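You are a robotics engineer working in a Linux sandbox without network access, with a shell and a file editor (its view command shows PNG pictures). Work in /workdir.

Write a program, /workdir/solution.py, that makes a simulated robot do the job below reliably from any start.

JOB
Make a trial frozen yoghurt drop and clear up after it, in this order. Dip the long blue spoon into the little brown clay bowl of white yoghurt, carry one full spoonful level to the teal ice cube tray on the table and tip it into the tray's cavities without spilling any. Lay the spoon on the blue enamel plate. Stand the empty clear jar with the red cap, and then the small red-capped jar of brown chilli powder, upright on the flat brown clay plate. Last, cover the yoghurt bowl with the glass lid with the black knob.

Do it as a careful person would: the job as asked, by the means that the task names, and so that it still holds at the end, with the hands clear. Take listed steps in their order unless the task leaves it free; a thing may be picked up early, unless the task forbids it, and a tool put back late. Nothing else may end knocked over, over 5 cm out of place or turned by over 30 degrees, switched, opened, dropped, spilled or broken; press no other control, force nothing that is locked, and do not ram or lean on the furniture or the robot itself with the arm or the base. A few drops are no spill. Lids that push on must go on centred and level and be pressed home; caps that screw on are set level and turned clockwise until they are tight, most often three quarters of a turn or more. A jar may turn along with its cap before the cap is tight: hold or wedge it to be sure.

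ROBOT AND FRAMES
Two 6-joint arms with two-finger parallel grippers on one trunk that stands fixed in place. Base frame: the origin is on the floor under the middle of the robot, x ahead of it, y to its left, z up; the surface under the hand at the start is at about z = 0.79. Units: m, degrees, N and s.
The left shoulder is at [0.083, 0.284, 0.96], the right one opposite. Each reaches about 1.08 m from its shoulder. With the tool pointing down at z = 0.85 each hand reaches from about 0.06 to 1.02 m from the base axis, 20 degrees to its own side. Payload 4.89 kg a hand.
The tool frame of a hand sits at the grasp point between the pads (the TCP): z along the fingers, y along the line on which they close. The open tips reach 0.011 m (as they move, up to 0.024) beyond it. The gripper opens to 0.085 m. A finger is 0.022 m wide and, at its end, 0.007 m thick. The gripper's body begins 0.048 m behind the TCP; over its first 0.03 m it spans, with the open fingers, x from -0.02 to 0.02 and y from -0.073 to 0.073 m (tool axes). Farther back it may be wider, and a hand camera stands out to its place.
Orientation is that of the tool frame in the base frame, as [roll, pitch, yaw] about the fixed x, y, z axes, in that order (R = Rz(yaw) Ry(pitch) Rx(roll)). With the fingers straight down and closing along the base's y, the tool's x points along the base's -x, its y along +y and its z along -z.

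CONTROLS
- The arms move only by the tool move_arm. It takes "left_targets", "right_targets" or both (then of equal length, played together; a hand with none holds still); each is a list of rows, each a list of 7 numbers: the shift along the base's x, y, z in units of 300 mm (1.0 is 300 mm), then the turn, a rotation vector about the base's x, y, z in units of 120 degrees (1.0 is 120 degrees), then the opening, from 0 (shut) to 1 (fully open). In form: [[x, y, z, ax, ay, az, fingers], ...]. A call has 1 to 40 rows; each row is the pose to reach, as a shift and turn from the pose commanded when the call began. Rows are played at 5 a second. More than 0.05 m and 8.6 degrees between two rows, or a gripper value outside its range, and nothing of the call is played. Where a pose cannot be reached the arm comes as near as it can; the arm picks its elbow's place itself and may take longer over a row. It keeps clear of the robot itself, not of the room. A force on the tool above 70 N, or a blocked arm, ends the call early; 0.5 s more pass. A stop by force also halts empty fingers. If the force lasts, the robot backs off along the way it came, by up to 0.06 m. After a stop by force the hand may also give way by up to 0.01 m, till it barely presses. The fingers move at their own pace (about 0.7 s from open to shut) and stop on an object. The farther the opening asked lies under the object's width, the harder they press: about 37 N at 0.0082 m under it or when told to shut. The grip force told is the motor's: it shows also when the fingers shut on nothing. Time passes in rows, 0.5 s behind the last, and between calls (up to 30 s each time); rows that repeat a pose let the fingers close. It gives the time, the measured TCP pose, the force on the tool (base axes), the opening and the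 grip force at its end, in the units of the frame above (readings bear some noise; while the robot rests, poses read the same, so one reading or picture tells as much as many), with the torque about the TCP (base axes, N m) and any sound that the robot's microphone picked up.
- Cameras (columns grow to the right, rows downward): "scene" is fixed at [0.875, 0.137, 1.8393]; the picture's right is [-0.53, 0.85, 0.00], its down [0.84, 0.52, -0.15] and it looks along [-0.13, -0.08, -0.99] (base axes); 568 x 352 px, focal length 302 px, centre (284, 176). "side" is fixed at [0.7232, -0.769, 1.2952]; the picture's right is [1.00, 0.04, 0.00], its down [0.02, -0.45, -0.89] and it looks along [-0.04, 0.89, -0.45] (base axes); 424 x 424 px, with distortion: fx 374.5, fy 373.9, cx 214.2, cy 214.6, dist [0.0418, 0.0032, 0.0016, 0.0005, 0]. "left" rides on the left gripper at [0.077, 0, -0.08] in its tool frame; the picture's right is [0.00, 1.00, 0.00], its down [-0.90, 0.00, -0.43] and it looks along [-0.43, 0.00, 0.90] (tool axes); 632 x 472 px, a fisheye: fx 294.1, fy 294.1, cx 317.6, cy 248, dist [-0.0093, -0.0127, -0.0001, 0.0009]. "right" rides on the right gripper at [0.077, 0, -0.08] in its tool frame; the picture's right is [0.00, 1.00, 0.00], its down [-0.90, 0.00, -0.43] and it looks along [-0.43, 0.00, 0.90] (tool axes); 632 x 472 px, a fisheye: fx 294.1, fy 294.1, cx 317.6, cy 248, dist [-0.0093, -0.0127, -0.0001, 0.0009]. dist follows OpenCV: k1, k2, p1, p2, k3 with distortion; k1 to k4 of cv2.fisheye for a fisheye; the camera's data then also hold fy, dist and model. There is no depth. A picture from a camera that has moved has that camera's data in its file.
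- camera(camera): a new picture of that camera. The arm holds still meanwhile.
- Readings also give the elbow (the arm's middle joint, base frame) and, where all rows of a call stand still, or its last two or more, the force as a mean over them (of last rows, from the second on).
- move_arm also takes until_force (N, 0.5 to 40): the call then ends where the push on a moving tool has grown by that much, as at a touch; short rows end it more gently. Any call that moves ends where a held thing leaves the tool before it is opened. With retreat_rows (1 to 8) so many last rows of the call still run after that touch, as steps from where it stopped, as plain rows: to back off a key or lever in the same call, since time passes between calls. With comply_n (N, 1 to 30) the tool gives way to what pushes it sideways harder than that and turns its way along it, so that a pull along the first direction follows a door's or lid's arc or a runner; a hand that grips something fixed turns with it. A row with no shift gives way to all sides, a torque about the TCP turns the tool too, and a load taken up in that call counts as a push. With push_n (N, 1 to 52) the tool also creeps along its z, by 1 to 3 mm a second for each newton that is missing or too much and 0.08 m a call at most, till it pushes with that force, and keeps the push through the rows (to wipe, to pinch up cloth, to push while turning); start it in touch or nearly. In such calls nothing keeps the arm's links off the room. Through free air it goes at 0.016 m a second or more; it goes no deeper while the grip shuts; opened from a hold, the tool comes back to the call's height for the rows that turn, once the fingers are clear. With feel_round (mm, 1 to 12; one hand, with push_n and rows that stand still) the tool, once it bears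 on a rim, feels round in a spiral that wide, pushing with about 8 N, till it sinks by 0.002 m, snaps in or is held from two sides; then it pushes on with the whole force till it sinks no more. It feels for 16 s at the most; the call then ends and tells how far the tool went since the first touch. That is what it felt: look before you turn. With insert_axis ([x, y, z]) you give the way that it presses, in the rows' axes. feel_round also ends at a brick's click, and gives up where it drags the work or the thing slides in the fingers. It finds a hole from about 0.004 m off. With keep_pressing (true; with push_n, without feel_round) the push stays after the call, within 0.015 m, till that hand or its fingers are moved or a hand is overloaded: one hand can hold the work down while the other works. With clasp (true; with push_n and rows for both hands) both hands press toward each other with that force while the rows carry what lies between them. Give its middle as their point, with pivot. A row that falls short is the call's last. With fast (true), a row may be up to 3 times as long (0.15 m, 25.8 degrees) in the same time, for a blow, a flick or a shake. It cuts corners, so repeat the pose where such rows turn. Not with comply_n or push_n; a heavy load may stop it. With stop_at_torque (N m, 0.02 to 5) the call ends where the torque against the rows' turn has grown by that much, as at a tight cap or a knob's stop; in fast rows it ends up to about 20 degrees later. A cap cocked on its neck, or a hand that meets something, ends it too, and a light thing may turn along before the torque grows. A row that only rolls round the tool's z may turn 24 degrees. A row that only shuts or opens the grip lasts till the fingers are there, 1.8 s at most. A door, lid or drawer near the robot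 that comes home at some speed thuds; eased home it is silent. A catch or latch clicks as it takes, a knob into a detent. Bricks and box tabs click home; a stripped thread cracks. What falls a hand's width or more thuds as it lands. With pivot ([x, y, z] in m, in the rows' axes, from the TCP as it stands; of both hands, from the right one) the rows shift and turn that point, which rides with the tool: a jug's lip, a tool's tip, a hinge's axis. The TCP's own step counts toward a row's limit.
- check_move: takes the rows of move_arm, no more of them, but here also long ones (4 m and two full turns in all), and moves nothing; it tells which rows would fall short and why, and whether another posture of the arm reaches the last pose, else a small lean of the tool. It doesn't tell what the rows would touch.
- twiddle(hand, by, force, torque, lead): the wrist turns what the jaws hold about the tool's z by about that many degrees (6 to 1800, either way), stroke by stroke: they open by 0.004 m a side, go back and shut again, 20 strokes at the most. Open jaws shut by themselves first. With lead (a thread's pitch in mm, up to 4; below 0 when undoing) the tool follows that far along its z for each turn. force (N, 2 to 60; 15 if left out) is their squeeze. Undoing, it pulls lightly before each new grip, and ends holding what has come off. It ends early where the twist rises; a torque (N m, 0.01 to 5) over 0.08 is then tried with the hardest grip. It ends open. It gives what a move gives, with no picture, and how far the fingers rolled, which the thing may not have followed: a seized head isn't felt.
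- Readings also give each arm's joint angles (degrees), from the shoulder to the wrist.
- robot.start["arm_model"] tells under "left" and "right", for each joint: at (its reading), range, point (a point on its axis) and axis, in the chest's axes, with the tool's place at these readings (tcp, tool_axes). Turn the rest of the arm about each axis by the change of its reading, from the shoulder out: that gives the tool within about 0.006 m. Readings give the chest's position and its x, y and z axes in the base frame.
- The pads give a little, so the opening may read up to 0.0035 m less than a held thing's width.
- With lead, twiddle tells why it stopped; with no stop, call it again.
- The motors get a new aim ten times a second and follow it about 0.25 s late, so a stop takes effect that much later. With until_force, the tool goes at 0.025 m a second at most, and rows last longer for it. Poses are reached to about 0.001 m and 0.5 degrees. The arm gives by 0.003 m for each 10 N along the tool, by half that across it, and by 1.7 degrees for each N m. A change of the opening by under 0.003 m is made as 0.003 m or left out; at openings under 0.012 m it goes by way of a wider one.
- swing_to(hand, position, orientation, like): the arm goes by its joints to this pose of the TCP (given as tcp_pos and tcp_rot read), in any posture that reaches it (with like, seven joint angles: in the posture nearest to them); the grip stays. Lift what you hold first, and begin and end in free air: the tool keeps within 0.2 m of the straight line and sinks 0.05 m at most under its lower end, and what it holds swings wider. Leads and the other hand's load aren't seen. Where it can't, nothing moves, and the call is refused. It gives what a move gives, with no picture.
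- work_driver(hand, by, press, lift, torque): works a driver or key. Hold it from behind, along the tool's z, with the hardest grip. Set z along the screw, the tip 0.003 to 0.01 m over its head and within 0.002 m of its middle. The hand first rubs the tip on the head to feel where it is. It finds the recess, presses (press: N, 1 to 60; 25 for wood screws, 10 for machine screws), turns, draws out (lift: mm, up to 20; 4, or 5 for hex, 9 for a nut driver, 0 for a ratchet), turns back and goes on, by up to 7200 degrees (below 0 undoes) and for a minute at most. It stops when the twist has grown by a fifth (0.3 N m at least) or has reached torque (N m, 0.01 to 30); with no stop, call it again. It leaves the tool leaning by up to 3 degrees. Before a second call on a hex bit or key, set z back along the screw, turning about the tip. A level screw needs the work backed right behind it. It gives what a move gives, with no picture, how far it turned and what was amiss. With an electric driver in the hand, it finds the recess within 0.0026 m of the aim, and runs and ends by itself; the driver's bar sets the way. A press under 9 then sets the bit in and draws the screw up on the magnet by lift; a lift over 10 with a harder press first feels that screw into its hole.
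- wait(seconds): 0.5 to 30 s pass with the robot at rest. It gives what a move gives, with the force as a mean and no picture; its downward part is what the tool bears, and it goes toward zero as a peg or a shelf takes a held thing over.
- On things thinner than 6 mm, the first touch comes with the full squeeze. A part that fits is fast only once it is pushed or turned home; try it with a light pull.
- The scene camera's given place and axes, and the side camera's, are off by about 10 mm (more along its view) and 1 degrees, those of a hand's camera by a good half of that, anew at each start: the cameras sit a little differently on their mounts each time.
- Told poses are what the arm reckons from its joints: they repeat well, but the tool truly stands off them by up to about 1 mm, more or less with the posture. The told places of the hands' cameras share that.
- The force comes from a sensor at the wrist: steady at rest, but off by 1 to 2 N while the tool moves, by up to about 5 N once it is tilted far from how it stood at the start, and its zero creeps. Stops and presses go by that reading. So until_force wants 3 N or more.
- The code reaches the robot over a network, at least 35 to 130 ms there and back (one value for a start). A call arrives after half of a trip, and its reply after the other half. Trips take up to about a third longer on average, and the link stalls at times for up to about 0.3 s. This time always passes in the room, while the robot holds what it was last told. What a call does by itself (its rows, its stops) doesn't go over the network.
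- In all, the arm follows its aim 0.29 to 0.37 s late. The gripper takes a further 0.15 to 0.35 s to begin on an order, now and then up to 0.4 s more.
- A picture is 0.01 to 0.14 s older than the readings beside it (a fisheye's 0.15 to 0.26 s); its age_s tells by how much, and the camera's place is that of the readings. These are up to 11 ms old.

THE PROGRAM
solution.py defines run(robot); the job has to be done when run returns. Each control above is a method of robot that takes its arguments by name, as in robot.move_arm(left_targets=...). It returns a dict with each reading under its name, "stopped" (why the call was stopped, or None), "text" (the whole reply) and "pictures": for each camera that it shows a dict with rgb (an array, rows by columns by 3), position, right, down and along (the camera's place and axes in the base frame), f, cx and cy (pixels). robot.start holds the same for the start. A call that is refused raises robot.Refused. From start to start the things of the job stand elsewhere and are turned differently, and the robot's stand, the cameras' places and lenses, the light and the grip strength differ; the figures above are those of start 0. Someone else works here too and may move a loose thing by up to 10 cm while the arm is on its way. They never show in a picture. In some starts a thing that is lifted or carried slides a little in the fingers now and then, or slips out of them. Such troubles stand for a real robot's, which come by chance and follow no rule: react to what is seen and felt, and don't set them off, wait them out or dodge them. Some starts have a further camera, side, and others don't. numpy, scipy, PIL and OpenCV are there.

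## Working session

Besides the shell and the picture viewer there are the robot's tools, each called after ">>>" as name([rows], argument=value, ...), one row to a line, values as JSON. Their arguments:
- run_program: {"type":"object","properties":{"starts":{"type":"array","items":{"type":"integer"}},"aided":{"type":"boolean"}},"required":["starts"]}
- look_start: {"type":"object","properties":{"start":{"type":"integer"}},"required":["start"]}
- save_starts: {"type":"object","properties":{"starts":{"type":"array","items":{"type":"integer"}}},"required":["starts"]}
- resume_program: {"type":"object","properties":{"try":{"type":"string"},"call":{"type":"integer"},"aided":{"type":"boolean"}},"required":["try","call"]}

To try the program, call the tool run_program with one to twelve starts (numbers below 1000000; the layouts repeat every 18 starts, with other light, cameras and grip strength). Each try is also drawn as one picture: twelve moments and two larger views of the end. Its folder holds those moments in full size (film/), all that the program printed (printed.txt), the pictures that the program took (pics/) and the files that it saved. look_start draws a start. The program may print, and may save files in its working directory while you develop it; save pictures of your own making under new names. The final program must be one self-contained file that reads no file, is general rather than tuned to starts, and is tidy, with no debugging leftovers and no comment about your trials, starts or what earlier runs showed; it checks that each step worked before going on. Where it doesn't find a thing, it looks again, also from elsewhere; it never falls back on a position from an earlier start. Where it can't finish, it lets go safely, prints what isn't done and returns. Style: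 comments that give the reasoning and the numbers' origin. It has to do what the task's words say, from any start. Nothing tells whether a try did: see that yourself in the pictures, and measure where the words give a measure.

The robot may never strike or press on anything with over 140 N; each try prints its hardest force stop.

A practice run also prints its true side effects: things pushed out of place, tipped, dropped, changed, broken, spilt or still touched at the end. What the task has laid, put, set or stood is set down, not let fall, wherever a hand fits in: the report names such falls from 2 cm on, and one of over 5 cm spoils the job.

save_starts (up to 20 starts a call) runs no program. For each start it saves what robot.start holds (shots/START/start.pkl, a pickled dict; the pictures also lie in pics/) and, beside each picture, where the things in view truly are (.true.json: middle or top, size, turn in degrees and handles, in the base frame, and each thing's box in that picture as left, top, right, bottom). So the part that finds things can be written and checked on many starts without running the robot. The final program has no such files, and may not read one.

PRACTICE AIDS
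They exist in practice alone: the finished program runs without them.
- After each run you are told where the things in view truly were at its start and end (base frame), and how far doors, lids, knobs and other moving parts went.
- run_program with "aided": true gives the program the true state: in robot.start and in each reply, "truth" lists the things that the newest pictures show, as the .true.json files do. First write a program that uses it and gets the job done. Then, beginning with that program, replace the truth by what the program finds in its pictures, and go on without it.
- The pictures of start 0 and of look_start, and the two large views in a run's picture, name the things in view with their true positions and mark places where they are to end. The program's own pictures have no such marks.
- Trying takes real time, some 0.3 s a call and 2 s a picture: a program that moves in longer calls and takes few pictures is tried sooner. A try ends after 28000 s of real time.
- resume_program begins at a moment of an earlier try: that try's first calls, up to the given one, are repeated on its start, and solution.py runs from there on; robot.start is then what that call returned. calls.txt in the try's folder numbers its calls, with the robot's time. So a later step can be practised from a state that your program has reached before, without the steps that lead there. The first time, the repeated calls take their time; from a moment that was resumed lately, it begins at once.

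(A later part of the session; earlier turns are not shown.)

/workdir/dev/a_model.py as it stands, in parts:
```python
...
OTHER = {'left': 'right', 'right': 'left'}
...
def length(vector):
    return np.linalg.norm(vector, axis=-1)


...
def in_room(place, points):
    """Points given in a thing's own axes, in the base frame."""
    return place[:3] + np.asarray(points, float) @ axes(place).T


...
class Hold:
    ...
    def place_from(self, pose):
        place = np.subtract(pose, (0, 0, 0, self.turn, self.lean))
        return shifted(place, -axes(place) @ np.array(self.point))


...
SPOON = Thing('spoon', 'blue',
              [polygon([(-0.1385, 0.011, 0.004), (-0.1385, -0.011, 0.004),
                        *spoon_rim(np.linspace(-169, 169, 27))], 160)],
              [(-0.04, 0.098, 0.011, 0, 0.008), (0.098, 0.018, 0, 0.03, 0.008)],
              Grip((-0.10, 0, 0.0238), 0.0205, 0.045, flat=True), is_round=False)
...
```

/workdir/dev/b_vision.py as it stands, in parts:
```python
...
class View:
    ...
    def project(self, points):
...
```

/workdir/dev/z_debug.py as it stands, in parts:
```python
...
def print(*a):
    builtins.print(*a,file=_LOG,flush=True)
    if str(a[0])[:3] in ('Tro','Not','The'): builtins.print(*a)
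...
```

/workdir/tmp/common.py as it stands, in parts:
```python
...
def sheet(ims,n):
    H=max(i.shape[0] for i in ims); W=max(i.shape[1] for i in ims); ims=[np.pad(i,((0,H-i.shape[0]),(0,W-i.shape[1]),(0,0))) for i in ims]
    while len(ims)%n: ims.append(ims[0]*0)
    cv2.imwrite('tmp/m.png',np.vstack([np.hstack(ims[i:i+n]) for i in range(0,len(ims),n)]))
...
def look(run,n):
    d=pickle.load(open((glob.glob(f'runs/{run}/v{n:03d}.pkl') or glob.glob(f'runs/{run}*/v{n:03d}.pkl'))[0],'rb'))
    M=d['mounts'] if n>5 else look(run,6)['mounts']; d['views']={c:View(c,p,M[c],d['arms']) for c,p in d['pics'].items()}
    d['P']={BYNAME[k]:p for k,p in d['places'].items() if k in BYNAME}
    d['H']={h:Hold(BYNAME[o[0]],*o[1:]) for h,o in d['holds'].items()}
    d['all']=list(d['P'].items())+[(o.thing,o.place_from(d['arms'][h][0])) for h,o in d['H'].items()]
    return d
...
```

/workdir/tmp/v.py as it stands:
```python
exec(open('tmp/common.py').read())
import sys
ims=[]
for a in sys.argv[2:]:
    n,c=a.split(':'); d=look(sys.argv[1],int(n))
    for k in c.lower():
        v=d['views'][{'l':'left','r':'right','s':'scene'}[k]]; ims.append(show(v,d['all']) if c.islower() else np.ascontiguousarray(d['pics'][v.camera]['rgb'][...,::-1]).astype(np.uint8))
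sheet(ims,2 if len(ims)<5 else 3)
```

>>> run_program(starts=[8,9,10,11,12,13,14,15,16,17], aided=true)

```text
start 8: the program ran to its end; ended at 266 s after 227 calls; force stops 0; side effects: none; picture: runs/024_start8/film.png
truly, at the start (base frame, m): enamel spoon middle [0.592, -0.108, 0.793], turned 0.0 degrees; nut bowl middle [0.649, 0.121, 0.811], turned -31.0 degrees; ice cube tray middle [0.67, 0.32, 0.806], turned 0.0 degrees; enamel plate middle [0.92, -0.04, 0.801], turned -90.0 degrees; small jar middle [0.83, -0.24, 0.854], turned -90.0 degrees; clay plate middle [0.92, 0.2, 0.801], turned -90.0 degrees; chilli powder jar middle [0.92, 0.39, 0.844], turned -90.0 degrees; slow cooker lid middle [0.37, 0.179, 0.821], turned 180.0 degrees; small jar cap middle [0.83, -0.24, 0.929], turned -90.0 degrees; chilli powder jar cap middle [0.92, 0.39, 0.909], turned -90.0 degrees
truly, at the end (base frame, m): enamel spoon middle [0.886, -0.02, 0.814], turned -30.0 degrees; nut bowl middle [0.649, 0.121, 0.811], turned -31.0 degrees; ice cube tray middle [0.67, 0.32, 0.806], turned 0.0 degrees; enamel plate middle [0.92, -0.04, 0.801], turned -90.0 degrees; small jar middle [0.947, 0.193, 0.858], turned -60.0 degrees; clay plate middle [0.92, 0.2, 0.801], turned -90.0 degrees; chilli powder jar middle [0.884, 0.212, 0.848], turned -100.0 degrees; slow cooker lid middle [0.648, 0.121, 0.863], turned 159.0 degrees
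The job is done.
tilts {'enamel spoon': 3}

start 9: the program ran to its end; ended at 280 s after 225 calls; force stops 0; side effects: none; picture: runs/024_start9/film.png
truly, at the start (base frame, m): enamel spoon middle [0.67, -0.189, 0.793], turned -90.0 degrees; nut bowl middle [0.532, -0.06, 0.811], turned 146.0 degrees; ice cube tray middle [0.67, 0.27, 0.806], turned 0.0 degrees; enamel plate middle [0.92, -0.09, 0.801], turned -90.0 degrees; small jar middle [0.83, -0.29, 0.854], turned -90.0 degrees; clay plate middle [0.92, 0.15, 0.801], turned -90.0 degrees; chilli powder jar middle [0.92, 0.34, 0.844], turned -90.0 degrees; slow cooker lid middle [0.347, 0.17, 0.821], turned -175.0 degrees; chilli powder jar cap middle [0.92, 0.34, 0.909], turned -90.0 degrees; small jar cap middle [0.83, -0.29, 0.929], turned -90.0 degrees
truly, at the end (base frame, m): enamel spoon middle [0.886, -0.071, 0.814], turned -30.0 degrees; nut bowl middle [0.532, -0.06, 0.811], turned 146.0 degrees; ice cube tray middle [0.67, 0.27, 0.806], turned 0.0 degrees; enamel plate middle [0.92, -0.09, 0.801], turned -90.0 degrees; small jar middle [0.95, 0.14, 0.858], turned -71.0 degrees; clay plate middle [0.92, 0.15, 0.801], turned -90.0 degrees; chilli powder jar middle [0.883, 0.158, 0.848], turned -100.0 degrees; slow cooker lid middle [0.534, -0.061, 0.863], turned 160.0 degrees
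The job is done.
tilts {'enamel spoon': 3}

start 10: the program ran to its end; ended at 318 s after 257 calls; force stops 0; side effects: none; picture: runs/024_start10/film.png
truly, at the start (base frame, m): enamel spoon middle [0.67, -0.239, 0.793], turned -90.0 degrees; nut bowl middle [0.649, 0.049, 0.811], turned -135.0 degrees; ice cube tray middle [0.67, 0.22, 0.806], turned 0.0 degrees; enamel plate middle [0.92, -0.14, 0.801], turned -90.0 degrees; small jar middle [0.83, -0.34, 0.854], turned -90.0 degrees; clay plate middle [0.92, 0.1, 0.801], turned -90.0 degrees; chilli powder jar middle [0.92, 0.29, 0.844], turned -90.0 degrees; slow cooker lid middle [0.359, 0.001, 0.821], turned -118.0 degrees; chilli powder jar cap middle [0.92, 0.29, 0.909], turned -90.0 degrees; small jar cap middle [0.83, -0.34, 0.929], turned -90.0 degrees
truly, at the end (base frame, m): enamel spoon middle [0.889, -0.118, 0.815], turned -35.0 degrees; nut bowl middle [0.649, 0.049, 0.811], turned -135.0 degrees; ice cube tray middle [0.67, 0.22, 0.806], turned 0.0 degrees; enamel plate middle [0.92, -0.14, 0.801], turned -90.0 degrees; small jar middle [0.948, 0.088, 0.858], turned -70.0 degrees; clay plate middle [0.92, 0.1, 0.801], turned -90.0 degrees; chilli powder jar middle [0.883, 0.107, 0.848], turned -100.0 degrees; slow cooker lid middle [0.651, 0.051, 0.863], turned -90.0 degrees
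Trouble while trying to tip a spoonful of yoghurt into the tray: yoghurt is left on the spoon.
The job is done.
tilts {'enamel spoon': 3}

start 11: the program ran to its end; ended at 306 s after 265 calls; force stops 0; side effects: none; picture: runs/024_start11/film.png
truly, at the start (base frame, m): enamel spoon middle [0.72, -0.139, 0.793], turned -90.0 degrees; nut bowl middle [0.7, 0.078, 0.811], turned -90.0 degrees; ice cube tray middle [0.72, 0.32, 0.806], turned 0.0 degrees; enamel plate middle [0.97, -0.04, 0.801], turned -90.0 degrees; small jar middle [0.88, -0.24, 0.854], turned -90.0 degrees; clay plate middle [0.97, 0.2, 0.801], turned -90.0 degrees; chilli powder jar middle [0.97, 0.39, 0.844], turned -90.0 degrees; slow cooker lid middle [0.409, 0.112, 0.821], turned -123.0 degrees; small jar cap middle [0.88, -0.24, 0.929], turned -90.0 degrees
truly, at the end (base frame, m): enamel spoon middle [0.946, -0.011, 0.815], turned -45.0 degrees; nut bowl middle [0.7, 0.078, 0.811], turned -90.0 degrees; ice cube tray middle [0.72, 0.32, 0.806], turned 0.0 degrees; enamel plate middle [0.97, -0.04, 0.801], turned -90.0 degrees; small jar middle [0.998, 0.194, 0.858], turned -60.0 degrees; clay plate middle [0.97, 0.2, 0.801], turned -90.0 degrees; chilli powder jar middle [0.929, 0.215, 0.848], turned -100.0 degrees; slow cooker lid middle [0.702, 0.07, 0.863], turned -139.0 degrees
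Trouble while trying to cover the bowl with the lid: the glass lid slipped out of the hand.
The job is done.
tilts {'enamel spoon': 2}

start 12: the program ran to its end; ended at 292 s after 238 calls; force stops 0; side effects: none; picture: runs/024_start12/film.png
truly, at the start (base frame, m): enamel spoon middle [0.67, -0.139, 0.793], turned -90.0 degrees; nut bowl middle [0.673, 0.156, 0.811], turned 23.0 degrees; ice cube tray middle [0.67, 0.32, 0.806], turned 0.0 degrees; enamel plate middle [0.92, -0.04, 0.801], turned -90.0 degrees; small jar middle [0.83, -0.24, 0.854], turned -90.0 degrees; clay plate middle [0.92, 0.2, 0.801], turned -90.0 degrees; chilli powder jar middle [0.92, 0.39, 0.844], turned -90.0 degrees; slow cooker lid middle [0.406, 0.001, 0.821], turned 20.0 degrees; small jar cap middle [0.83, -0.24, 0.929], turned -90.0 degrees
truly, at the end (base frame, m): enamel spoon middle [0.883, -0.02, 0.814], turned -30.0 degrees; nut bowl middle [0.673, 0.156, 0.811], turned 23.0 degrees; ice cube tray middle [0.67, 0.32, 0.806], turned 0.0 degrees; enamel plate middle [0.92, -0.04, 0.801], turned -90.0 degrees; small jar middle [0.949, 0.191, 0.858], turned -60.0 degrees; clay plate middle [0.92, 0.2, 0.801], turned -90.0 degrees; chilli powder jar middle [0.884, 0.209, 0.848], turned -100.0 degrees; slow cooker lid middle [0.671, 0.154, 0.863], turned 10.0 degrees
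Trouble while trying to tip a spoonful of yoghurt into the tray: yoghurt is left on the spoon.
The job is done.
tilts {'enamel spoon': 3}

start 13: the program ran to its end; ended at 262 s after 230 calls; force stops 0; side effects: none; picture: runs/024_start13/film.png
truly, at the start (base frame, m): enamel spoon middle [0.503, -0.219, 0.793], turned 57.0 degrees; nut bowl middle [0.672, 0.052, 0.811], turned -121.0 degrees; ice cube tray middle [0.67, 0.32, 0.806], turned 0.0 degrees; enamel plate middle [0.92, -0.04, 0.801], turned -90.0 degrees; small jar middle [0.83, -0.24, 0.854], turned -90.0 degrees; clay plate middle [0.92, 0.2, 0.801], turned -90.0 degrees; chilli powder jar middle [0.92, 0.39, 0.844], turned -90.0 degrees; slow cooker lid middle [0.389, 0.09, 0.821], turned 63.0 degrees; small jar cap middle [0.83, -0.24, 0.929], turned -90.0 degrees; chilli powder jar cap middle [0.92, 0.39, 0.909], turned -90.0 degrees
truly, at the end (base frame, m): enamel spoon middle [0.874, -0.05, 0.813], turned 12.0 degrees; nut bowl middle [0.672, 0.052, 0.811], turned -121.0 degrees; ice cube tray middle [0.67, 0.32, 0.806], turned 0.0 degrees; enamel plate middle [0.923, -0.038, 0.801], turned -91.0 degrees; small jar middle [0.948, 0.195, 0.858], turned -60.0 degrees; clay plate middle [0.92, 0.2, 0.801], turned -90.0 degrees; chilli powder jar middle [0.884, 0.211, 0.848], turned -101.0 degrees; slow cooker lid middle [0.673, 0.054, 0.863], turned 48.0 degrees
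The job is done.
tilts {'enamel spoon': 3}

start 14: the program ran to its end; ended at 114 s after 82 calls; force stops 0; side effects: none; picture: runs/024_start14/film.png
truly, at the start (base frame, m): enamel spoon middle [0.67, -0.139, 0.793], turned -90.0 degrees; nut bowl middle [0.682, 0.106, 0.811], turned 14.0 degrees; ice cube tray middle [0.67, 0.32, 0.806], turned 0.0 degrees; enamel plate middle [0.92, -0.04, 0.801], turned -90.0 degrees; small jar middle [0.83, -0.24, 0.854], turned -90.0 degrees; clay plate middle [0.92, 0.2, 0.801], turned -90.0 degrees; chilli powder jar middle [0.92, 0.39, 0.844], turned -90.0 degrees; slow cooker lid middle [0.348, -0.026, 0.821], turned 63.0 degrees; small jar cap middle [0.83, -0.24, 0.929], turned -90.0 degrees
truly, at the end (base frame, m): enamel spoon middle [0.651, 0.193, 0.843], turned -73.0 degrees; nut bowl middle [0.682, 0.106, 0.811], turned 15.0 degrees; ice cube tray middle [0.67, 0.32, 0.806], turned 0.0 degrees; enamel plate middle [0.92, -0.04, 0.801], turned -90.0 degrees; small jar middle [0.83, -0.24, 0.854], turned -90.0 degrees; clay plate middle [0.92, 0.2, 0.801], turned -90.0 degrees; chilli powder jar middle [0.92, 0.39, 0.844], turned -90.0 degrees; slow cooker lid middle [0.348, -0.026, 0.821], turned 63.0 degrees
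Trouble while trying to tip a spoonful of yoghurt into the tray: no clear way for the left hand.
Trouble while trying to tip a spoonful of yoghurt into the tray: no clear way for the left hand.
Trouble while trying to tip a spoonful of yoghurt into the tray: no clear way for the left hand.
Not done: tip a spoonful of yoghurt into the tray; see the yoghurt in the tray; lay the spoon on the enamel plate; stand the empty jar on the clay plate; stand the chilli jar on the clay plate; cover the bowl with the lid; look everything over with the hands away.
tilts {'enamel spoon': 15}

start 15: the program ran to its end; ended at 275 s after 218 calls; force stops 0; side effects: spilled 1 ml, and the words allow no drop; picture: runs/024_start15/film.png
truly, at the start (base frame, m): enamel spoon middle [0.546, -0.118, 0.793], turned 2.0 degrees; nut bowl middle [0.689, 0.163, 0.811], turned -173.0 degrees; ice cube tray middle [0.72, 0.32, 0.806], turned 0.0 degrees; enamel plate middle [0.97, -0.04, 0.801], turned -90.0 degrees; small jar middle [0.88, -0.24, 0.854], turned -90.0 degrees; clay plate middle [0.97, 0.2, 0.801], turned -90.0 degrees; chilli powder jar middle [0.97, 0.39, 0.844], turned -90.0 degrees; slow cooker lid middle [0.461, 0.12, 0.821], turned -9.0 degrees; small jar cap middle [0.88, -0.24, 0.929], turned -90.0 degrees
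truly, at the end (base frame, m): enamel spoon middle [0.93, -0.023, 0.813], turned -25.0 degrees; nut bowl middle [0.689, 0.163, 0.811], turned -173.0 degrees; ice cube tray middle [0.72, 0.32, 0.806], turned 0.0 degrees; enamel plate middle [0.97, -0.04, 0.801], turned -90.0 degrees; small jar middle [1.002, 0.193, 0.858], turned -60.0 degrees; clay plate middle [0.97, 0.2, 0.801], turned -90.0 degrees; chilli powder jar middle [0.934, 0.211, 0.848], turned -99.0 degrees; slow cooker lid middle [0.692, 0.163, 0.863], turned 11.0 degrees
The job is done.
tilts {'enamel spoon': 2}

start 16: the program ran to its end; ended at 274 s after 229 calls; force stops 0; side effects: none; picture: runs/024_start16/film.png
truly, at the start (base frame, m): enamel spoon middle [0.67, -0.139, 0.793], turned -90.0 degrees; nut bowl middle [0.663, 0.085, 0.811], turned 90.0 degrees; ice cube tray middle [0.67, 0.32, 0.806], turned 0.0 degrees; enamel plate middle [0.92, -0.04, 0.801], turned -90.0 degrees; small jar middle [0.83, -0.24, 0.854], turned -90.0 degrees; clay plate middle [0.92, 0.2, 0.801], turned -90.0 degrees; chilli powder jar middle [0.92, 0.39, 0.844], turned -90.0 degrees; slow cooker lid middle [0.411, -0.078, 0.821], turned -127.0 degrees; small jar cap middle [0.83, -0.24, 0.929], turned -90.0 degrees; chilli powder jar cap middle [0.92, 0.39, 0.909], turned -90.0 degrees
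truly, at the end (base frame, m): enamel spoon middle [0.881, -0.04, 0.814], turned 0.0 degrees; nut bowl middle [0.663, 0.085, 0.811], turned 90.0 degrees; ice cube tray middle [0.67, 0.32, 0.806], turned 0.0 degrees; enamel plate middle [0.92, -0.04, 0.801], turned -90.0 degrees; small jar middle [0.949, 0.193, 0.858], turned -60.0 degrees; clay plate middle [0.92, 0.2, 0.801], turned -90.0 degrees; chilli powder jar middle [0.884, 0.21, 0.848], turned -100.0 degrees; slow cooker lid middle [0.665, 0.081, 0.863], turned -97.0 degrees
The job is done.
tilts {}

start 17: the program ran to its end; ended at 291 s after 259 calls; force stops 0; side effects: none; picture: runs/024_start17/film.png
truly, at the start (base frame, m): enamel spoon middle [0.67, -0.139, 0.793], turned -90.0 degrees; nut bowl middle [0.689, 0.154, 0.811], turned 180.0 degrees; ice cube tray middle [0.67, 0.32, 0.806], turned 0.0 degrees; enamel plate middle [0.92, -0.04, 0.801], turned -90.0 degrees; small jar middle [0.83, -0.24, 0.854], turned -90.0 degrees; clay plate middle [0.92, 0.2, 0.801], turned -90.0 degrees; chilli powder jar middle [0.92, 0.39, 0.844], turned -90.0 degrees; slow cooker lid middle [0.405, -0.053, 0.821], turned -88.0 degrees; small jar cap middle [0.83, -0.24, 0.929], turned -90.0 degrees
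truly, at the end (base frame, m): enamel spoon middle [0.886, -0.023, 0.814], turned -25.0 degrees; nut bowl middle [0.689, 0.154, 0.811], turned 180.0 degrees; ice cube tray middle [0.67, 0.32, 0.806], turned 0.0 degrees; enamel plate middle [0.922, -0.041, 0.801], turned -90.0 degrees; small jar middle [0.95, 0.193, 0.858], turned -60.0 degrees; clay plate middle [0.92, 0.2, 0.801], turned -90.0 degrees; chilli powder jar middle [0.884, 0.211, 0.848], turned -106.0 degrees; slow cooker lid middle [0.692, 0.154, 0.863], turned -54.0 degrees
Trouble while trying to cover the bowl with the lid: the glass lid slipped out of the hand.
The job is done.
tilts {'enamel spoon': 1}
```

```bash
cd /workdir; python tmp/s.py 024
```

```text
024_start10 MOVED@39 slow cooker lid [39, -91, 0] t0; 13:load 0.034; 14:load 0.038; 16:load 0.015; 16:Trouble while trying to tip a spoonful of yoghurt into the tray: yoghurt is left on the spoon.; 19:load 0.006; 20:NOTE tray [np.float64(16.8), np.float64(0.0), np.float64(9.5)]
024_start11 MOVED@36 slow cooker lid [10, -84, 0] t0; 13:load 0.032; 14:load 0.034; 16:load 0.000; 17:NOTE tray [np.float64(1.0), np.float64(0.0), np.float64(12.6)]; 31:empty jar unseen; 39:Trouble while trying to cover the bowl with the lid: the glass lid slipped out of the hand.; 44:yoghurt bowl 7; 45:yoghurt bowl 7
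024_start12 13:load 0.033; 14:load 0.037; 16:load 0.010; 16:Trouble while trying to tip a spoonful of yoghurt into the tray: yoghurt is left on the spoon.; 19:load 0.004; 20:NOTE tray [np.float64(20.3), np.float64(0.0), np.float64(7.4)]; 40:yoghurt bowl 8
024_start13 MOVED@20 enamel plate [3, 2, 0] t0; 13:load 0.033; 14:load 0.035; 16:load 0.000; 17:NOTE tray [np.float64(29.2), np.float64(0.0), np.float64(6.4)]; 31:empty jar unseen; 37:yoghurt bowl 7
024_start14 13:load 0.057; 13:Trouble while trying to tip a spoonful of yoghurt into the tray: no clear way for the left hand.; 14:Trouble while trying to tip a spoonful of yoghurt into the tray: no clear way for the left hand.; 15:Trouble while trying to tip a spoonful of yoghurt into the tray: no clear way for the left hand.; 15:Not done: tip a spoonful of yoghurt into the tray; see the yoghurt in the tray; lay the spoon on the enamel plate; stand the empty jar on the clay plate; stand the chilli jar on the clay plate; cover the bowl with the lid; look everything over with the hands away.
024_start15 13:load 0.030; 14:load 0.027; 16:load 0.000; 17:NOTE tray [np.float64(7.2), np.float64(1.8), np.float64(9.4)]
024_start16 13:load 0.033; 14:load 0.038; 16:load 0.001; 17:NOTE tray [np.float64(4.7), np.float64(0.0), np.float64(16.6)]; 25:chilli jar unseen; 37:yoghurt bowl unseen
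024_start17 MOVED@9 enamel spoon [-43, 79, 0] t0; 9:spoon unseen; 16:load 0.034; 17:load 0.037; 19:load 0.003; 20:NOTE tray [np.float64(9.7), np.float64(0.0), np.float64(5.8)]; 34:empty jar unseen; 39:Trouble while trying to cover the bowl with the lid: the glass lid slipped out of the hand.
024_start8 MOVED@35 slow cooker lid [63, -31, 0] t0; 13:load 0.036; 14:load 0.042; 16:load 0.003; 17:NOTE tray [np.float64(18.3), np.float64(0.0), np.float64(18.8)]
024_start9 13:load 0.031; 14:load 0.033; 16:load 0.000; 17:NOTE tray [np.float64(2.0), np.float64(0.2), np.float64(10.6)]; 31:empty jar unseen; 34:glass lid unseen; 34:glass lid unseen
```

```bash
cd /workdir; cat tmp/l.sh; echo; tmp/l.sh runs/024_start14 '^scoop' 45 2>/dev/null | cut -c1-220
```

```text
#!/bin/bash
# l.sh run from-pattern [lines]
awk "/$2/{p=1} p" runs/$1/log.txt | sed 's/np.float64//; s/  */ /g; s/ 0\. 0\. \]/]/; s/stopped in row.*changed.*/STOP/; s/yaw [-0-9.]* //' | cut -c1-190 | head -${3:-40}
```

```bash
cd /workdir; tmp/l.sh 024_start14 '^scoop' 48; python tmp/v.py 024_start14 11:r 12:r 13:rl
```

```text
scoop left
 t 68.6 left 14 [0.6119, 0.2925, 0.8967] [180.0, -0.2, 109.8] F [0.2, 0.1, -0.9] T [0.08, 0.05, 0.0] w 0.0189 27.6 
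watch left
 t 74.0 right 22 [0.6159, 0.0816, 0.9379] [-180.0, 28.1, -159.8] F [0.5, -0.3, 0.3] T [0.05, 0.07, 0.02] w 0.0853 0.1 
 look 11
 see yoghurt bowl True [0.68 0.1045 0.79] [0.98] err [-2. -1.5] tilt 0 z [0.79, 0.831]
 held ((-0.10502295010209677), 0, 0.0238) 10.498996822272066 [ 0.6454 0.1991 0.854 -70.1997 -10.399 ] [0.76] ([0.646, 0.198, 0.856], -70.0, 10, [0.828, 0.883])
 t 77.6 left 5 [0.6108, 0.2934, 0.9839] [-180.0, -20.4, 110.1] F [1.9, -0.3, -1.6] T [0.12, 0.3, 0.12] w 0.0189 26.9 
 look 12
 see yoghurt bowl True [0.6802 0.1045 0.79] [1.0] err [-1.8 -1.5] tilt 0 z [0.79, 0.831]
 held ((-0.10511584153240455), 0, 0.0238) 11.379324861595286 [ 0.6372 0.2215 0.908 -69.9 -31.8793] [0.86] ([0.638, 0.219, 0.908], -70.0, 31, [0.833, 0.983])
 t 82.7 left 12 [0.611, 0.2961, 0.8964] [-179.8, 11.5, 110.1] F [-0.8, 0.2, 0.3] T [0.0, -0.11, 0.0] w 0.0183 26.9 
 look 13
 see ice cube tray True [0.6687 0.3204 0.79 0.0982 0. ] [0.84, 0.84, 0.53, 0.45, 0.84, 0.83, 0.53, 0.84, 0.0, 0.33] err [-1.3 0.4] tilt 0 z [0.79, 0.822]
 held ((-0.10890968890686022), 0, 0.0238) 28.57226343943063 [ 0.6442 0.2047 0.8416 -69.9402 -16.9722] [0.0, 0.63, 0.0, 0.64, 0.64, 0.0, 0.0, 0.0, 0.64, 0.63, 0.0, 0.62, 0.0, 0.63, 0.65] ([0.
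 load 0.05700000000000001
carry left
 t 91.7 right 22 [0.4195, -0.5801, 1.0796] [179.9, 0.2, -140.2] F [0.3, 0.8, -0.2] T [-0.11, 0.06, 0.0] w 0.0853 0.2 
Trouble while trying to tip a spoonful of yoghurt into the tray: no clear way for the left hand.
 t 92.9 right 1 [0.4199, -0.5802, 1.0797] [-180.0, 0.0, -140.2] F [0.2, 0.6, 0.0] T [-0.09, 0.03, 0.0] w 0.0853 0.0 
 t 94.1 right 2 [0.4198, -0.5802, 1.0797] [-180.0, 0.0, -140.2] F [0.2, 0.8, 0.2] T [-0.11, 0.03, 0.0] w 0.0853 0.0 
fetch spoon
 look 14
 see yoghurt bowl True [0.6801 0.104 0.79] [0.88, 0.88, 0.27, 0.42, 0.38, 0.2, 0.38, 0.22, 0.0, 0.3] err [-1.9 -2. ] tilt 0 z [0.79, 0.831]
 see ice cube tray True [0.6692 0.3204 0.79 0.0338 0. ] [0.96] err [-0.8 0.4] tilt 0 z [0.79, 0.822]
scoop left
Trouble while trying to tip a spoonful of yoghurt into the tray: no clear way for the left hand.
 t 97.4 right 1 [0.4198, -0.5802, 1.0797] [-180.0, 0.0, -140.2] F [0.1, 0.7, -0.1] T [-0.09, 0.02, 0.0] w 0.0853 0.0 
 t 98.6 right 2 [0.4199, -0.5802, 1.0797] [-180.0, 0.0, -140.2] F [0.2, 0.7, 0.1] T [-0.09, 0.03, 0.01] w 0.0853 0.1 
fetch spoon
 look 15
 see yoghurt bowl True [0.6801 0.104 0.79] [0.88, 0.88, 0.28, 0.43, 0.35, 0.49, 0.35, 0.2, 0.0, 0.26] err [-1.9 -2. ] tilt 0 z [0.79, 0.831]
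 see ice cube tray True [0.6693 0.3204 0.79 0.0358 0. ] [0.93] err [-0.7 0.4] tilt 0 z [0.79, 0.822]
scoop left
Trouble while trying to tip a spoonful of yoghurt into the tray: no clear way for the left hand.
 t 101.9 right 1 [0.4198, -0.5802, 1.0797] [-180.0, 0.0, -140.2] F [0.2, 0.8, 0.0] T [-0.11, 0.02, 0.01] w 0.0853 0.0 
 t 103.1 right 2 [0.4198, -0.5802, 1.0797] [-180.0, 0.0, -140.2] F [0.3, 0.9, 0.0] T [-0.12, 0.05, 0.01] w 0.0853 0.1 
give_up
put left
 t 106.9 left 16 [0.6108, 0.2961, 0.8501] [179.7, 11.6, 110.0] F [-0.5, 0.1, 2.7] T [-0.04, -0.09, 0.0] w 0.0183 26.9 STOP
let_go left
 t 108.5 left 2 [0.6107, 0.296, 0.8503] [179.7, 11.6, 110.0] F [-0.4, 0.0, 1.7] T [0.04, -0.03, -0.01] w 0.045 0.1 
 t 110.3 left 5 [0.606, 0.309, 0.9189] [180.0, 11.4, 110.1] F [-1.2, 0.3, 0.6] T [-0.03, -0.17, -0.01] w 0.045 0.2 
 t 113.9 left 14 [0.4189, 0.5802, 1.0795] [180.0, 0.2, 139.9] F [0.1, -0.1, 0.2] T [0.03, 0.01, -0.01] w 0.045 0.1 
Not done: tip a spoonful of yoghurt into the tray; see the yoghurt in the tray; lay the spoon on the enamel plate; stand the empty jar on the clay plate; stand the chilli jar on the clay pla
{'name': 'enamel spoon', 'centre': [0.651, 0.193, 0.843], 'size': [0.277, 0.051, 0.007], 'yaw': -73.0, 'tilt': 15, 'foot_top_z': [0.804, 0.882]}
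{'name': 'nut bowl', 'centre': [0.682, 0.106, 0.811], 'size': [0.136, 0.138, 0.041], 'yaw': 15.0, 'tilt': 0, 'foot_top_z': [0.79, 0.831]}
{'name': 'ice cube tray', 'centre': [0.67, 0.32, 0.806], 'size': [0.27, 0.105, 0.032], 'yaw': 0.0, 'tilt': 0, 'foot_top_z': [0.79, 0.822]}
```

View /workdir/tmp/m.png

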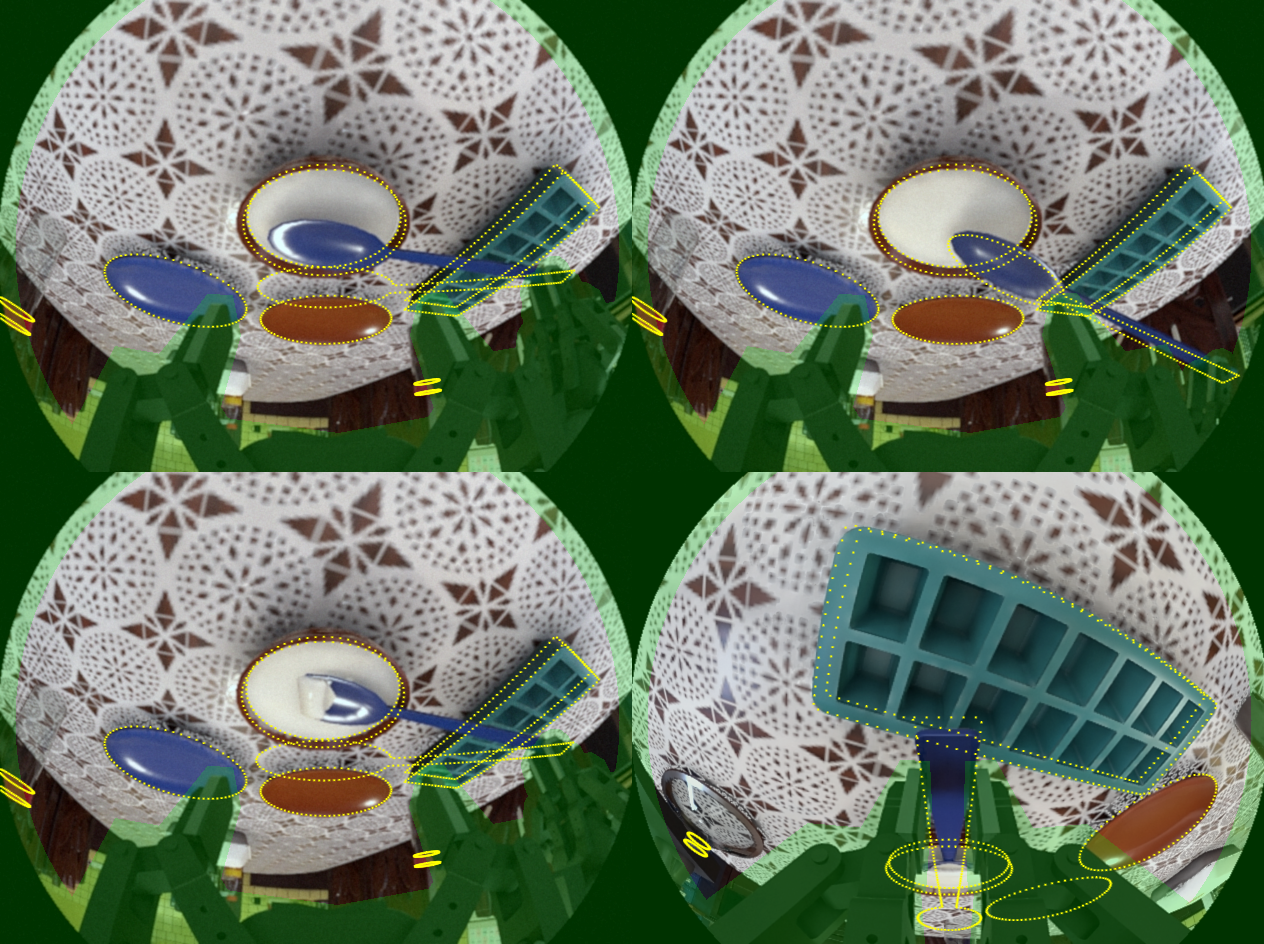

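```bash
cd /workdir; cat tmp/h.py; python tmp/h.py 024; python tmp/h.py 023
```

```text
# held things: model place vs truth
exec(open('tmp/common.py').read())
import sys
for run in sorted(glob.glob(f'runs/{sys.argv[1]}*')):
    last=None; out=[]
    for f in sorted(glob.glob(run+'/v*.pkl')):
        d=pickle.load(open(f,'rb'))
        for h,o in d['holds'].items():
            th=BYNAME[o[0]]; t=d['truth'][NAMES[th]]; p=Hold(th,th.grip.point,o[2],0 if th is SPOON else o[3]).place_from(d['arms'][h][0]); e=1000*(t['centre']-in_room(p,(0,0,t['size'][2]/2)))@axes(d['arms'][h][0]*(1,1,1,1,0))
            if last is None or last[0] is not th or length(e-last[1])>2.5: out.append(f"{int(f[-7:-4])}:{th.name[:5]}{e.round().astype(int).tolist()}t{t['tilt']}"); last=(th,e)
    print(run[5:],*out)
024_start10 10:spoon[2, 0, 0]t0 28:empty[-1, 0, 0]t0 34:chill[0, -1, 0]t0 43:glass[-1, 0, 0]t0
024_start11 10:spoon[-1, 1, -1]t0 16:spoon[2, 1, -4]t3 25:empty[-1, 1, -1]t0 31:chill[-1, 1, 0]t0 44:glass[-1, 0, -1]t0
024_start12 10:spoon[0, 0, -1]t1 28:empty[-1, 0, -1]t0 34:chill[0, 1, 0]t1 40:glass[0, 0, 0]t1
024_start13 10:spoon[1, 0, -3]t0 11:spoon[1, -1, -10]t5 12:spoon[-7, -1, -16]t34 13:spoon[2, -1, -18]t1 15:spoon[-6, 0, -17]t29 16:spoon[2, 0, -19]t0 19:spoon[1, 0, -37]t9 25:empty[-2, 0, 0]t0 31:chill[0, 0, 0]t0 37:glass[1, -1, 0]t0
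024_start14 10:spoon[0, 0, -1]t0 11:spoon[0, 0, -20]t10 12:spoon[-7, 0, -22]t31 13:spoon[1, 0, -51]t15
024_start15 10:spoon[0, 0, 0]t0 13:spoon[0, 0, -13]t6 15:spoon[-5, -1, -12]t28 16:spoon[1, 0, -13]t0 25:empty[2, -1, 0]t1 31:chill[0, -1, -1]t0 37:glass[1, 0, 0]t1
024_start16 10:spoon[0, 0, 0]t0 25:empty[1, 0, 0]t0 31:chill[0, 0, 0]t0 37:glass[1, -1, 1]t0
024_start17 13:spoon[-1, 0, -1]t0 22:spoon[-1, 1, -11]t5 28:empty[0, 1, 0]t0 34:chill[1, 1, -1]t1 44:glass[-1, 0, -1]t0
024_start8 10:spoon[1, 0, -1]t0 25:empty[-2, 1, -1]t1 31:chill[-1, 1, -1]t1 39:glass[0, 0, 0]t0
024_start9 10:spoon[1, 0, -1]t0 13:spoon[1, 0, -7]t3 15:spoon[-3, -1, -7]t29 16:spoon[1, 1, -8]t0 25:empty[1, -1, 0]t1 31:chill[0, 1, 0]t0 38:glass[-1, 1, 0]t0
023_start2 10:spoon[0, 0, 1]t0 23:empty[-2, 0, 0]t1 29:chill[1, 0, -1]t0 37:glass[1, 0, 0]t0
023_start3 10:spoon[0, 0, -1]t1 23:empty[0, -1, 0]t1 29:chill[0, -1, 1]t0 35:glass[2, 0, 0]t0
023_start4 10:spoon[1, 0, -2]t0 11:spoon[1, -1, -5]t3 12:spoon[-2, -1, -6]t31 14:spoon[1, -1, -12]t3 17:spoon[1, 0, -19]t4 23:empty[0, -1, 1]t0 29:chill[0, -1, 0]t0 35:glass[-1, 0, -5]t0
023_start5 10:spoon[2, 0, -2]t0 23:empty[-2, 0, 0]t0 29:chill[-1, 0, 1]t1 35:glass[-2, 0, 0]t0
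023_start6 10:spoon[0, -1, 0]t0 15:spoon[1, 0, -2]t1 17:spoon[0, 0, -7]t2 23:empty[1, 0, 0]t0 29:chill[0, 0, -1]t0 37:glass[1, 0, 0]t0
023_start7 10:spoon[0, 0, -2]t0 11:spoon[0, 0, -16]t8 12:spoon[-8, 0, -15]t31 13:spoon[1, 0, -16]t1 15:spoon[5, 0, -17]t0 23:empty[-2, 0, -1]t0 29:chill[0, 1, -1]t0 35:glass[0, 0, 0]t1
```

```bash
cd /workdir; for r in 13 14 15 17 9 8 16; do echo "== $r"; awk '/^close_on/{p=1} /^let_go/{if(p)exit} p' runs/024_start$r/log.txt | grep -E "^  t .* left| look|held" | python3 -c "
import sys,re
o=[]
for l in sys.stdin:
    if l.startswith(' look'): o.append('L'+l.split()[1])
    elif 'held' in l: o.append('lean%.1f'%float(re.search(r'0.0238\) (\S+)',l)[1]))
    else:
        m=re.search(r'T \[(.*?)\] w (\S+) (\S+)',l); T=[float(x) for x in m[1].split(',')]
        if float(m[2])<0.03: o.append('%.1f/%.0f'%(1000*float(m[2]),float(m[3])))
print(*o)"; done; tmp/l.sh 024_start11 '^pick glass' 40 | grep -v see | tail -28; tmp/l.sh 024_start17 '^pick glass' 24 | tail -17
```

```text
== 13
L9 18.9/33 18.9/33 L10 18.5/32 L11 lean5.4 18.5/33 L12 lean9.2 18.5/33 L13 lean10.4 18.5/33 L14 lean9.7 18.5/33 L15 lean9.9 18.5/32 18.5/33 18.5/33 L16 lean9.8 L17 L18 18.5/33 L19 18.5/33 18.9/32 18.5/33
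== 14
L9 18.3/27 18.3/27 L10 18.9/28 L11 lean10.5 18.9/27 L12 lean11.4 18.3/27 L13 lean28.6 L14 L15 18.3/27
== 15
L9 18.4/24 18.4/24 L10 18.4/24 L11 lean0.3 18.4/24 L12 lean0.3 18.4/24 L13 lean7.6 18.4/24 18.4/24 L14 lean7.6 18.4/24 L15 lean7.2 18.4/24 18.4/24 18.4/24 L16 lean7.4 L17 L18 18.4/24 L19 18.4/24 18.4/23 18.4/24
== 17
L9 L10 L11 L12 18.9/28 18.5/28 L13 18.5/28 L14 lean0.1 18.5/28 L15 lean0.3 18.5/28 L16 lean0.2 18.5/28 L17 lean0.2 18.5/28 L18 lean0.2 18.5/28 18.5/28 18.5/28 L19 lean0.2 L20 L21 18.5/28 L22 18.5/28 18.5/28 18.5/28
== 9
L9 18.9/21 18.9/21 L10 18.9/21 L11 lean0.4 18.9/21 L12 lean0.3 18.4/21 L13 lean4.1 18.4/21 L14 lean3.8 18.4/20 L15 lean4.1 18.4/21 18.4/21 18.4/21 L16 lean3.8 L17 L18 18.4/21 L19 18.4/21 18.4/21 18.4/21
== 8
L9 18.3/35 18.3/34 L10 18.3/34 L11 lean-0.1 18.3/35 L12 lean-0.3 18.3/35 L13 lean-0.3 18.3/35 L14 lean-0.1 18.3/35 L15 lean-0.3 18.3/34 18.3/35 18.3/35 L16 lean-0.2 L17 L18 18.3/35 L19 18.3/35 18.3/35 18.3/35
== 16
L9 18.4/30 18.4/30 L10 18.4/31 L11 lean-0.1 18.4/31 L12 lean-0.4 18.4/30 L13 lean-0.1 18.4/31 L14 lean0.3 18.4/31 L15 lean-0.1 18.4/31 18.4/31 18.4/31 L16 lean0.1 L17 L18 18.4/30 L19 18.4/31 18.4/31 18.4/31
 t 220.3 left 19 [0.4198, 0.5796, 1.0795] [-179.7, 0.3, 140.1] F [0.0, 0.6, -0.3] T [-0.05, 0.0, 0.03] w 0.07 0.0 
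 t 225.7 right 23 [0.4085, 0.1107, 0.9202] [180.0, 0.1, -120.0] F [-0.2, -0.5, 0.4] T [0.08, -0.02, 0.03] w 0.0704 0.1 
 look 35
close_on right
 t 228.1 right 1 [0.4092, 0.1115, 0.905] [180.0, 0.0, -120.0] F [0.0, -0.8, 0.6] T [0.12, 0.0, 0.02] w 0.0704 0.2 
 t 231.3 right 12 [0.4097, 0.1123, 0.8502] [180.0, 0.0, -120.0] F [0.2, -1.0, 0.5] T [0.14, 0.05, 0.02] w 0.0704 0.0 
 look 36
 t 234.6 right 5 [0.4095, 0.1119, 0.9195] [180.0, 0.0, -120.0] F [-0.2, -0.9, 0.4] T [0.14, -0.03, -0.01] w 0.0704 0.1 
 look 37
 t 237.7 right 4 [0.42, 0.0294, 0.92] [179.9, 0.2, -125.1] F [0.3, -0.4, 0.3] T [0.06, 0.05, 0.0] w 0.0704 0.0 
 look 38
close_on right
 t 240.2 right 1 [0.4201, 0.0284, 0.9056] [-180.0, -0.1, -125.0] F [0.0, -0.1, 0.5] T [0.01, 0.0, 0.01] w 0.0704 0.1 
 t 243.3 right 12 [0.4201, 0.0285, 0.8497] [-180.0, -0.1, -125.0] F [-0.5, -0.3, 1.0] T [0.04, -0.06, 0.01] w 0.0704 0.0 
 look 39
 t 247.3 right 2 [0.42, 0.0285, 0.8498] [179.9, -0.1, -125.0] F [-0.8, -1.6, 1.7] T [0.31, 0.24, 0.13] w 0.0436 30.8 
 t 249.4 right 4 [0.4201, 0.0287, 0.8898] [-180.0, 0.1, -125.0] F [0.2, -0.5, 0.0] T [0.06, 0.03, 0.0] w 0.0 0.0 stopped in row 4 (right hand): the held thing left the tool; the commanded po
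Trouble while trying to cover the bowl with the lid: the glass lid slipped out of the hand.
 t 250.4 left 1 [0.4202, 0.5797, 1.0797] [-179.7, 0.1, 140.1] F [0.1, 0.7, -0.4] T [-0.07, 0.02, 0.04] w 0.07 0.0 
 t 252.0 left 2 [0.4202, 0.5797, 1.0797] [-179.7, 0.1, 140.1] F [0.3, 0.6, -0.1] T [-0.06, 0.06, 0.04] w 0.0851 0.1 
 t 253.5 right 4 [0.4198, 0.0285, 0.94] [-180.0, 0.1, -125.0] F [0.0, -0.5, 0.5] T [0.07, 0.0, -0.02] w 0.0 25.1 
 t 255.9 right 2 [0.4199, 0.0285, 0.9399] [-180.0, 0.1, -125.0] F [-0.2, -0.4, 0.4] T [0.06, -0.02, 0.0] w 0.0847 0.1 
 look 40
fetch glass lid
pick glass lid
 look 41
 t 260.8 right 2 [0.4199, 0.0279, 0.9203] [-180.0, 0.1, -125.0] F [-0.3, 0.1, 0.6] T [0.01, -0.04, 0.0] w 0.07 0.1 
 look 42
 t 228.3 left 1 [0.405, -0.0533, 0.905] [179.9, 0.0, 130.1] F [0.1, 0.8, 1.1] T [-0.12, 0.02, 0.0] w 0.0699 0.1 
 t 231.3 left 12 [0.4047, -0.054, 0.8499] [179.9, 0.0, 130.1] F [0.1, 1.0, 0.7] T [-0.15, 0.0, 0.01] w 0.0699 0.1 
 look 39
 see glass lid True [ 0.4056 -0.0545 0.79 110. 0. ] [0.89] err [ 0.6 -1.5] tilt 0 z [0.79, 0.853]
 t 235.3 left 2 [0.4047, -0.0538, 0.85] [179.9, 0.0, 130.1] F [-0.4, 1.2, 1.0] T [-0.23, -0.07, 0.03] w 0.0433 27.3 
 t 236.7 left 4 [0.4045, -0.0543, 0.8921] [179.9, 0.1, 130.1] F [-0.6, 1.0, -0.2] T [-0.15, -0.07, -0.02] w 0.0437 0.2 
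put left yoghurt bowl
 t 237.4 left 17 [0.4044, -0.054, 0.8947] [179.9, 0.0, 130.1] F [0.6, 0.9, 0.0] T [-0.12, 0.09, -0.01] w 0.0152 1.7 stopped in row 1 (left hand): the held thing left the tool; the commanded 
Trouble while trying to cover the bowl with the lid: the glass lid slipped out of the hand.
 t 238.9 left 4 [0.4045, -0.0543, 0.9441] [179.9, 0.0, 130.1] F [-0.2, 0.6, -0.6] T [-0.1, -0.03, -0.03] w 0.0 19.5 
 t 240.9 left 2 [0.4043, -0.0542, 0.9442] [179.9, 0.0, 130.1] F [-0.4, 0.5, -0.4] T [-0.08, -0.06, -0.02] w 0.0851 0.1 
 t 241.8 right 1 [0.4199, -0.5802, 1.0794] [179.9, 0.0, -140.0] F [0.4, -0.8, 0.0] T [0.13, 0.08, 0.01] w 0.0851 0.1 
 t 243.0 right 2 [0.4199, -0.5802, 1.0794] [179.9, 0.0, -140.0] F [0.4, -0.5, -0.4] T [0.09, 0.08, 0.01] w 0.0851 0.1 
 look 40
 see yoghurt bowl True [0.6919 0.1526 0.79] [1.0] err [ 2.9 -1.4] tilt 0 z [0.79, 0.831]
fetch glass lid
pick glass lid
```

```bash
cd /workdir; tmp/l.sh 024_start15 '^scoop' 34 | grep -v see; cat > tmp/zs.py <<'E'
# zoom on the spoon's bowl: zs.py half size cols run:n:cam ...
exec(open('tmp/common.py').read())
import sys
ims=[]; S=int(sys.argv[2])
for a in sys.argv[4:]:
    run,n,c=a.split(':'); d=look(run+'/',int(n))
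    try: e=look(run+'/',int(n)+1); h,o=list(e['H'].items())[0]; pl=o.place_from(d['arms'][h][0])
    except Exception: pl=dict(d['all'])[SPOON]
    pt=in_room(pl,(0.105,0,0))
    for k in c:
        v=d['views'][{'l':'left','r':'right','s':'scene','w':OTHER[(list(d['H'])+['left'])[0]]}[k]]; u=v.project(pt); r=float(sys.argv[1])*v.focal[0]/length(pt-v.position); z=S/2/r
        im=cv2.warpAffine(np.ascontiguousarray(d['pics'][v.camera]['rgb'][...,::-1]).astype(np.uint8),np.array([[z,0,S/2-z*u[0]],[0,z,S/2-z*u[1]]]),(S,S),flags=cv2.INTER_CUBIC)
        if v.camera!='scene': im=np.ascontiguousarray(im[::-1,::-1])
        cv2.putText(im,a,(5,15),0,0.5,(0,0,255),1); ims.append(im)
sheet(ims,int(sys.argv[3]))
E
python tmp/zs.py 0.09 420 4 024_start15:13:w 024_start15:14:w 024_start15:15:w 024_start15:16:w 024_start10:13:w 024_start10:15:w 024_start10:16:w 024_start10:19:w
```

```text
scoop left
 t 69.6 left 19 [0.6231, 0.351, 0.8972] [-180.0, 0.1, 110.3] F [-0.9, -0.2, -0.2] T [0.11, -0.12, 0.0] w 0.0184 24.1 
watch left
 t 75.0 right 23 [0.6291, 0.1405, 0.9399] [-179.9, 28.0, -160.1] F [-2.1, -0.7, 1.4] T [0.01, -0.21, -0.03] w 0.0853 0.1 
 look 11
 held ((-0.09818961674987838), 0, 0.0238) 0.3057818497445674 [ 0.6571 0.2589 0.8728 -69.6 -0.2058] [0.92] ([0.658, 0.257, 0.876], -70.0, 0, [0.872, 0.881])
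 t 78.5 left 5 [0.623, 0.3477, 0.9795] [179.9, -30.7, 109.9] F [0.0, -0.6, -2.9] T [0.27, 0.05, -0.02] w 0.0184 23.7 
 look 12
 held ((-0.09806336584125484), 0, 0.0238) 0.28408455440583047 [ 0.6476 0.28 0.9087 -70.0509 -30.8841] [0.91] ([0.649, 0.277, 0.911], -70.0, 30, [0.837, 0.984])
 t 83.4 left 12 [0.6226, 0.3481, 0.8973] [-179.8, 0.2, 109.6] F [-0.7, 0.0, -1.3] T [0.1, -0.07, -0.03] w 0.0184 23.9 
 look 13
 held ((-0.10175444916789383), 0, 0.0238) 7.60923942983087 [ 0.6555 0.256 0.8607 -70.4014 -7.2092] [0.81] ([0.656, 0.254, 0.864], -70.0, 6, [0.846, 0.883])
 load 0.030000000000000002
carry left
 t 91.2 right 23 [0.4198, -0.5802, 1.0798] [179.7, 0.1, -139.9] F [0.1, 0.4, -0.3] T [-0.08, 0.02, 0.0] w 0.0853 0.0 
 t 100.0 left 40 [0.7956, 0.1765, 0.9215] [-180.0, 6.7, -64.5] F [-1.4, -0.2, -2.1] T [-0.09, -0.25, -0.03] w 0.0184 23.5 
 t 102.1 left 7 [0.8726, 0.1488, 0.8924] [179.9, 7.7, -45.2] F [-0.5, -0.4, -0.8] T [-0.07, -0.2, -0.01] w 0.0184 23.9 
watch left
 t 107.8 right 24 [0.6647, 0.2143, 0.9395] [179.9, 33.9, -130.2] F [-1.8, 0.5, 0.8] T [-0.13, -0.21, -0.17] w 0.0853 0.0 
 look 14
 held ((-0.10338705590124651), 0, 0.0238) 7.648490835583246 [ 0.7997 0.2227 0.8684 134.8134 0.0515] [0.66, 0.65, 0.66, 0.71, 0.21, 0.66, 0.64, 0.65, 0.65, 0.0, 0.65, 0.66, 0.66, 0.71, 0.38] 
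 load 0.027000000000000003
tip left
 t 113.2 left 6 [0.8404, 0.1835, 0.9866] [180.0, -21.6, -44.6] F [-1.6, 0.2, -0.9] T [-0.12, -0.29, 0.05] w 0.0184 24.1 
 look 15
 held ((-0.10347567252607742), 0, 0.0238) 7.186594600799013 [ 0.7844 0.2387 0.9163 135.4 -28.7866] [0.7, 0.68, 0.7, 0.0, 0.0, 0.7, 0.69, 0.7, 0.0, 0.0, 0.7, 0.69, 0.7, 0.0, 0.0] ([0.784, 0.2
 t 119.6 left 11 [0.689, 0.3341, 1.0759] [-179.0, -80.5, -46.2] F [-2.5, 0.4, -0.5] T [-0.05, 0.02, 0.29] w 0.0184 23.7 
 t 122.5 left 11 [0.6894, 0.3341, 1.0757] [-179.4, -81.2, -45.3] F [-2.8, 0.9, -0.1] T [-0.02, 0.06, 0.28] w 0.0184 24.0 
 t 126.4 left 16 [0.8723, 0.1524, 0.8916] [179.9, 7.1, -44.8] F [-0.9, -0.1, -0.6] T [-0.1, -0.22, 0.0] w 0.0184 23.7 
```

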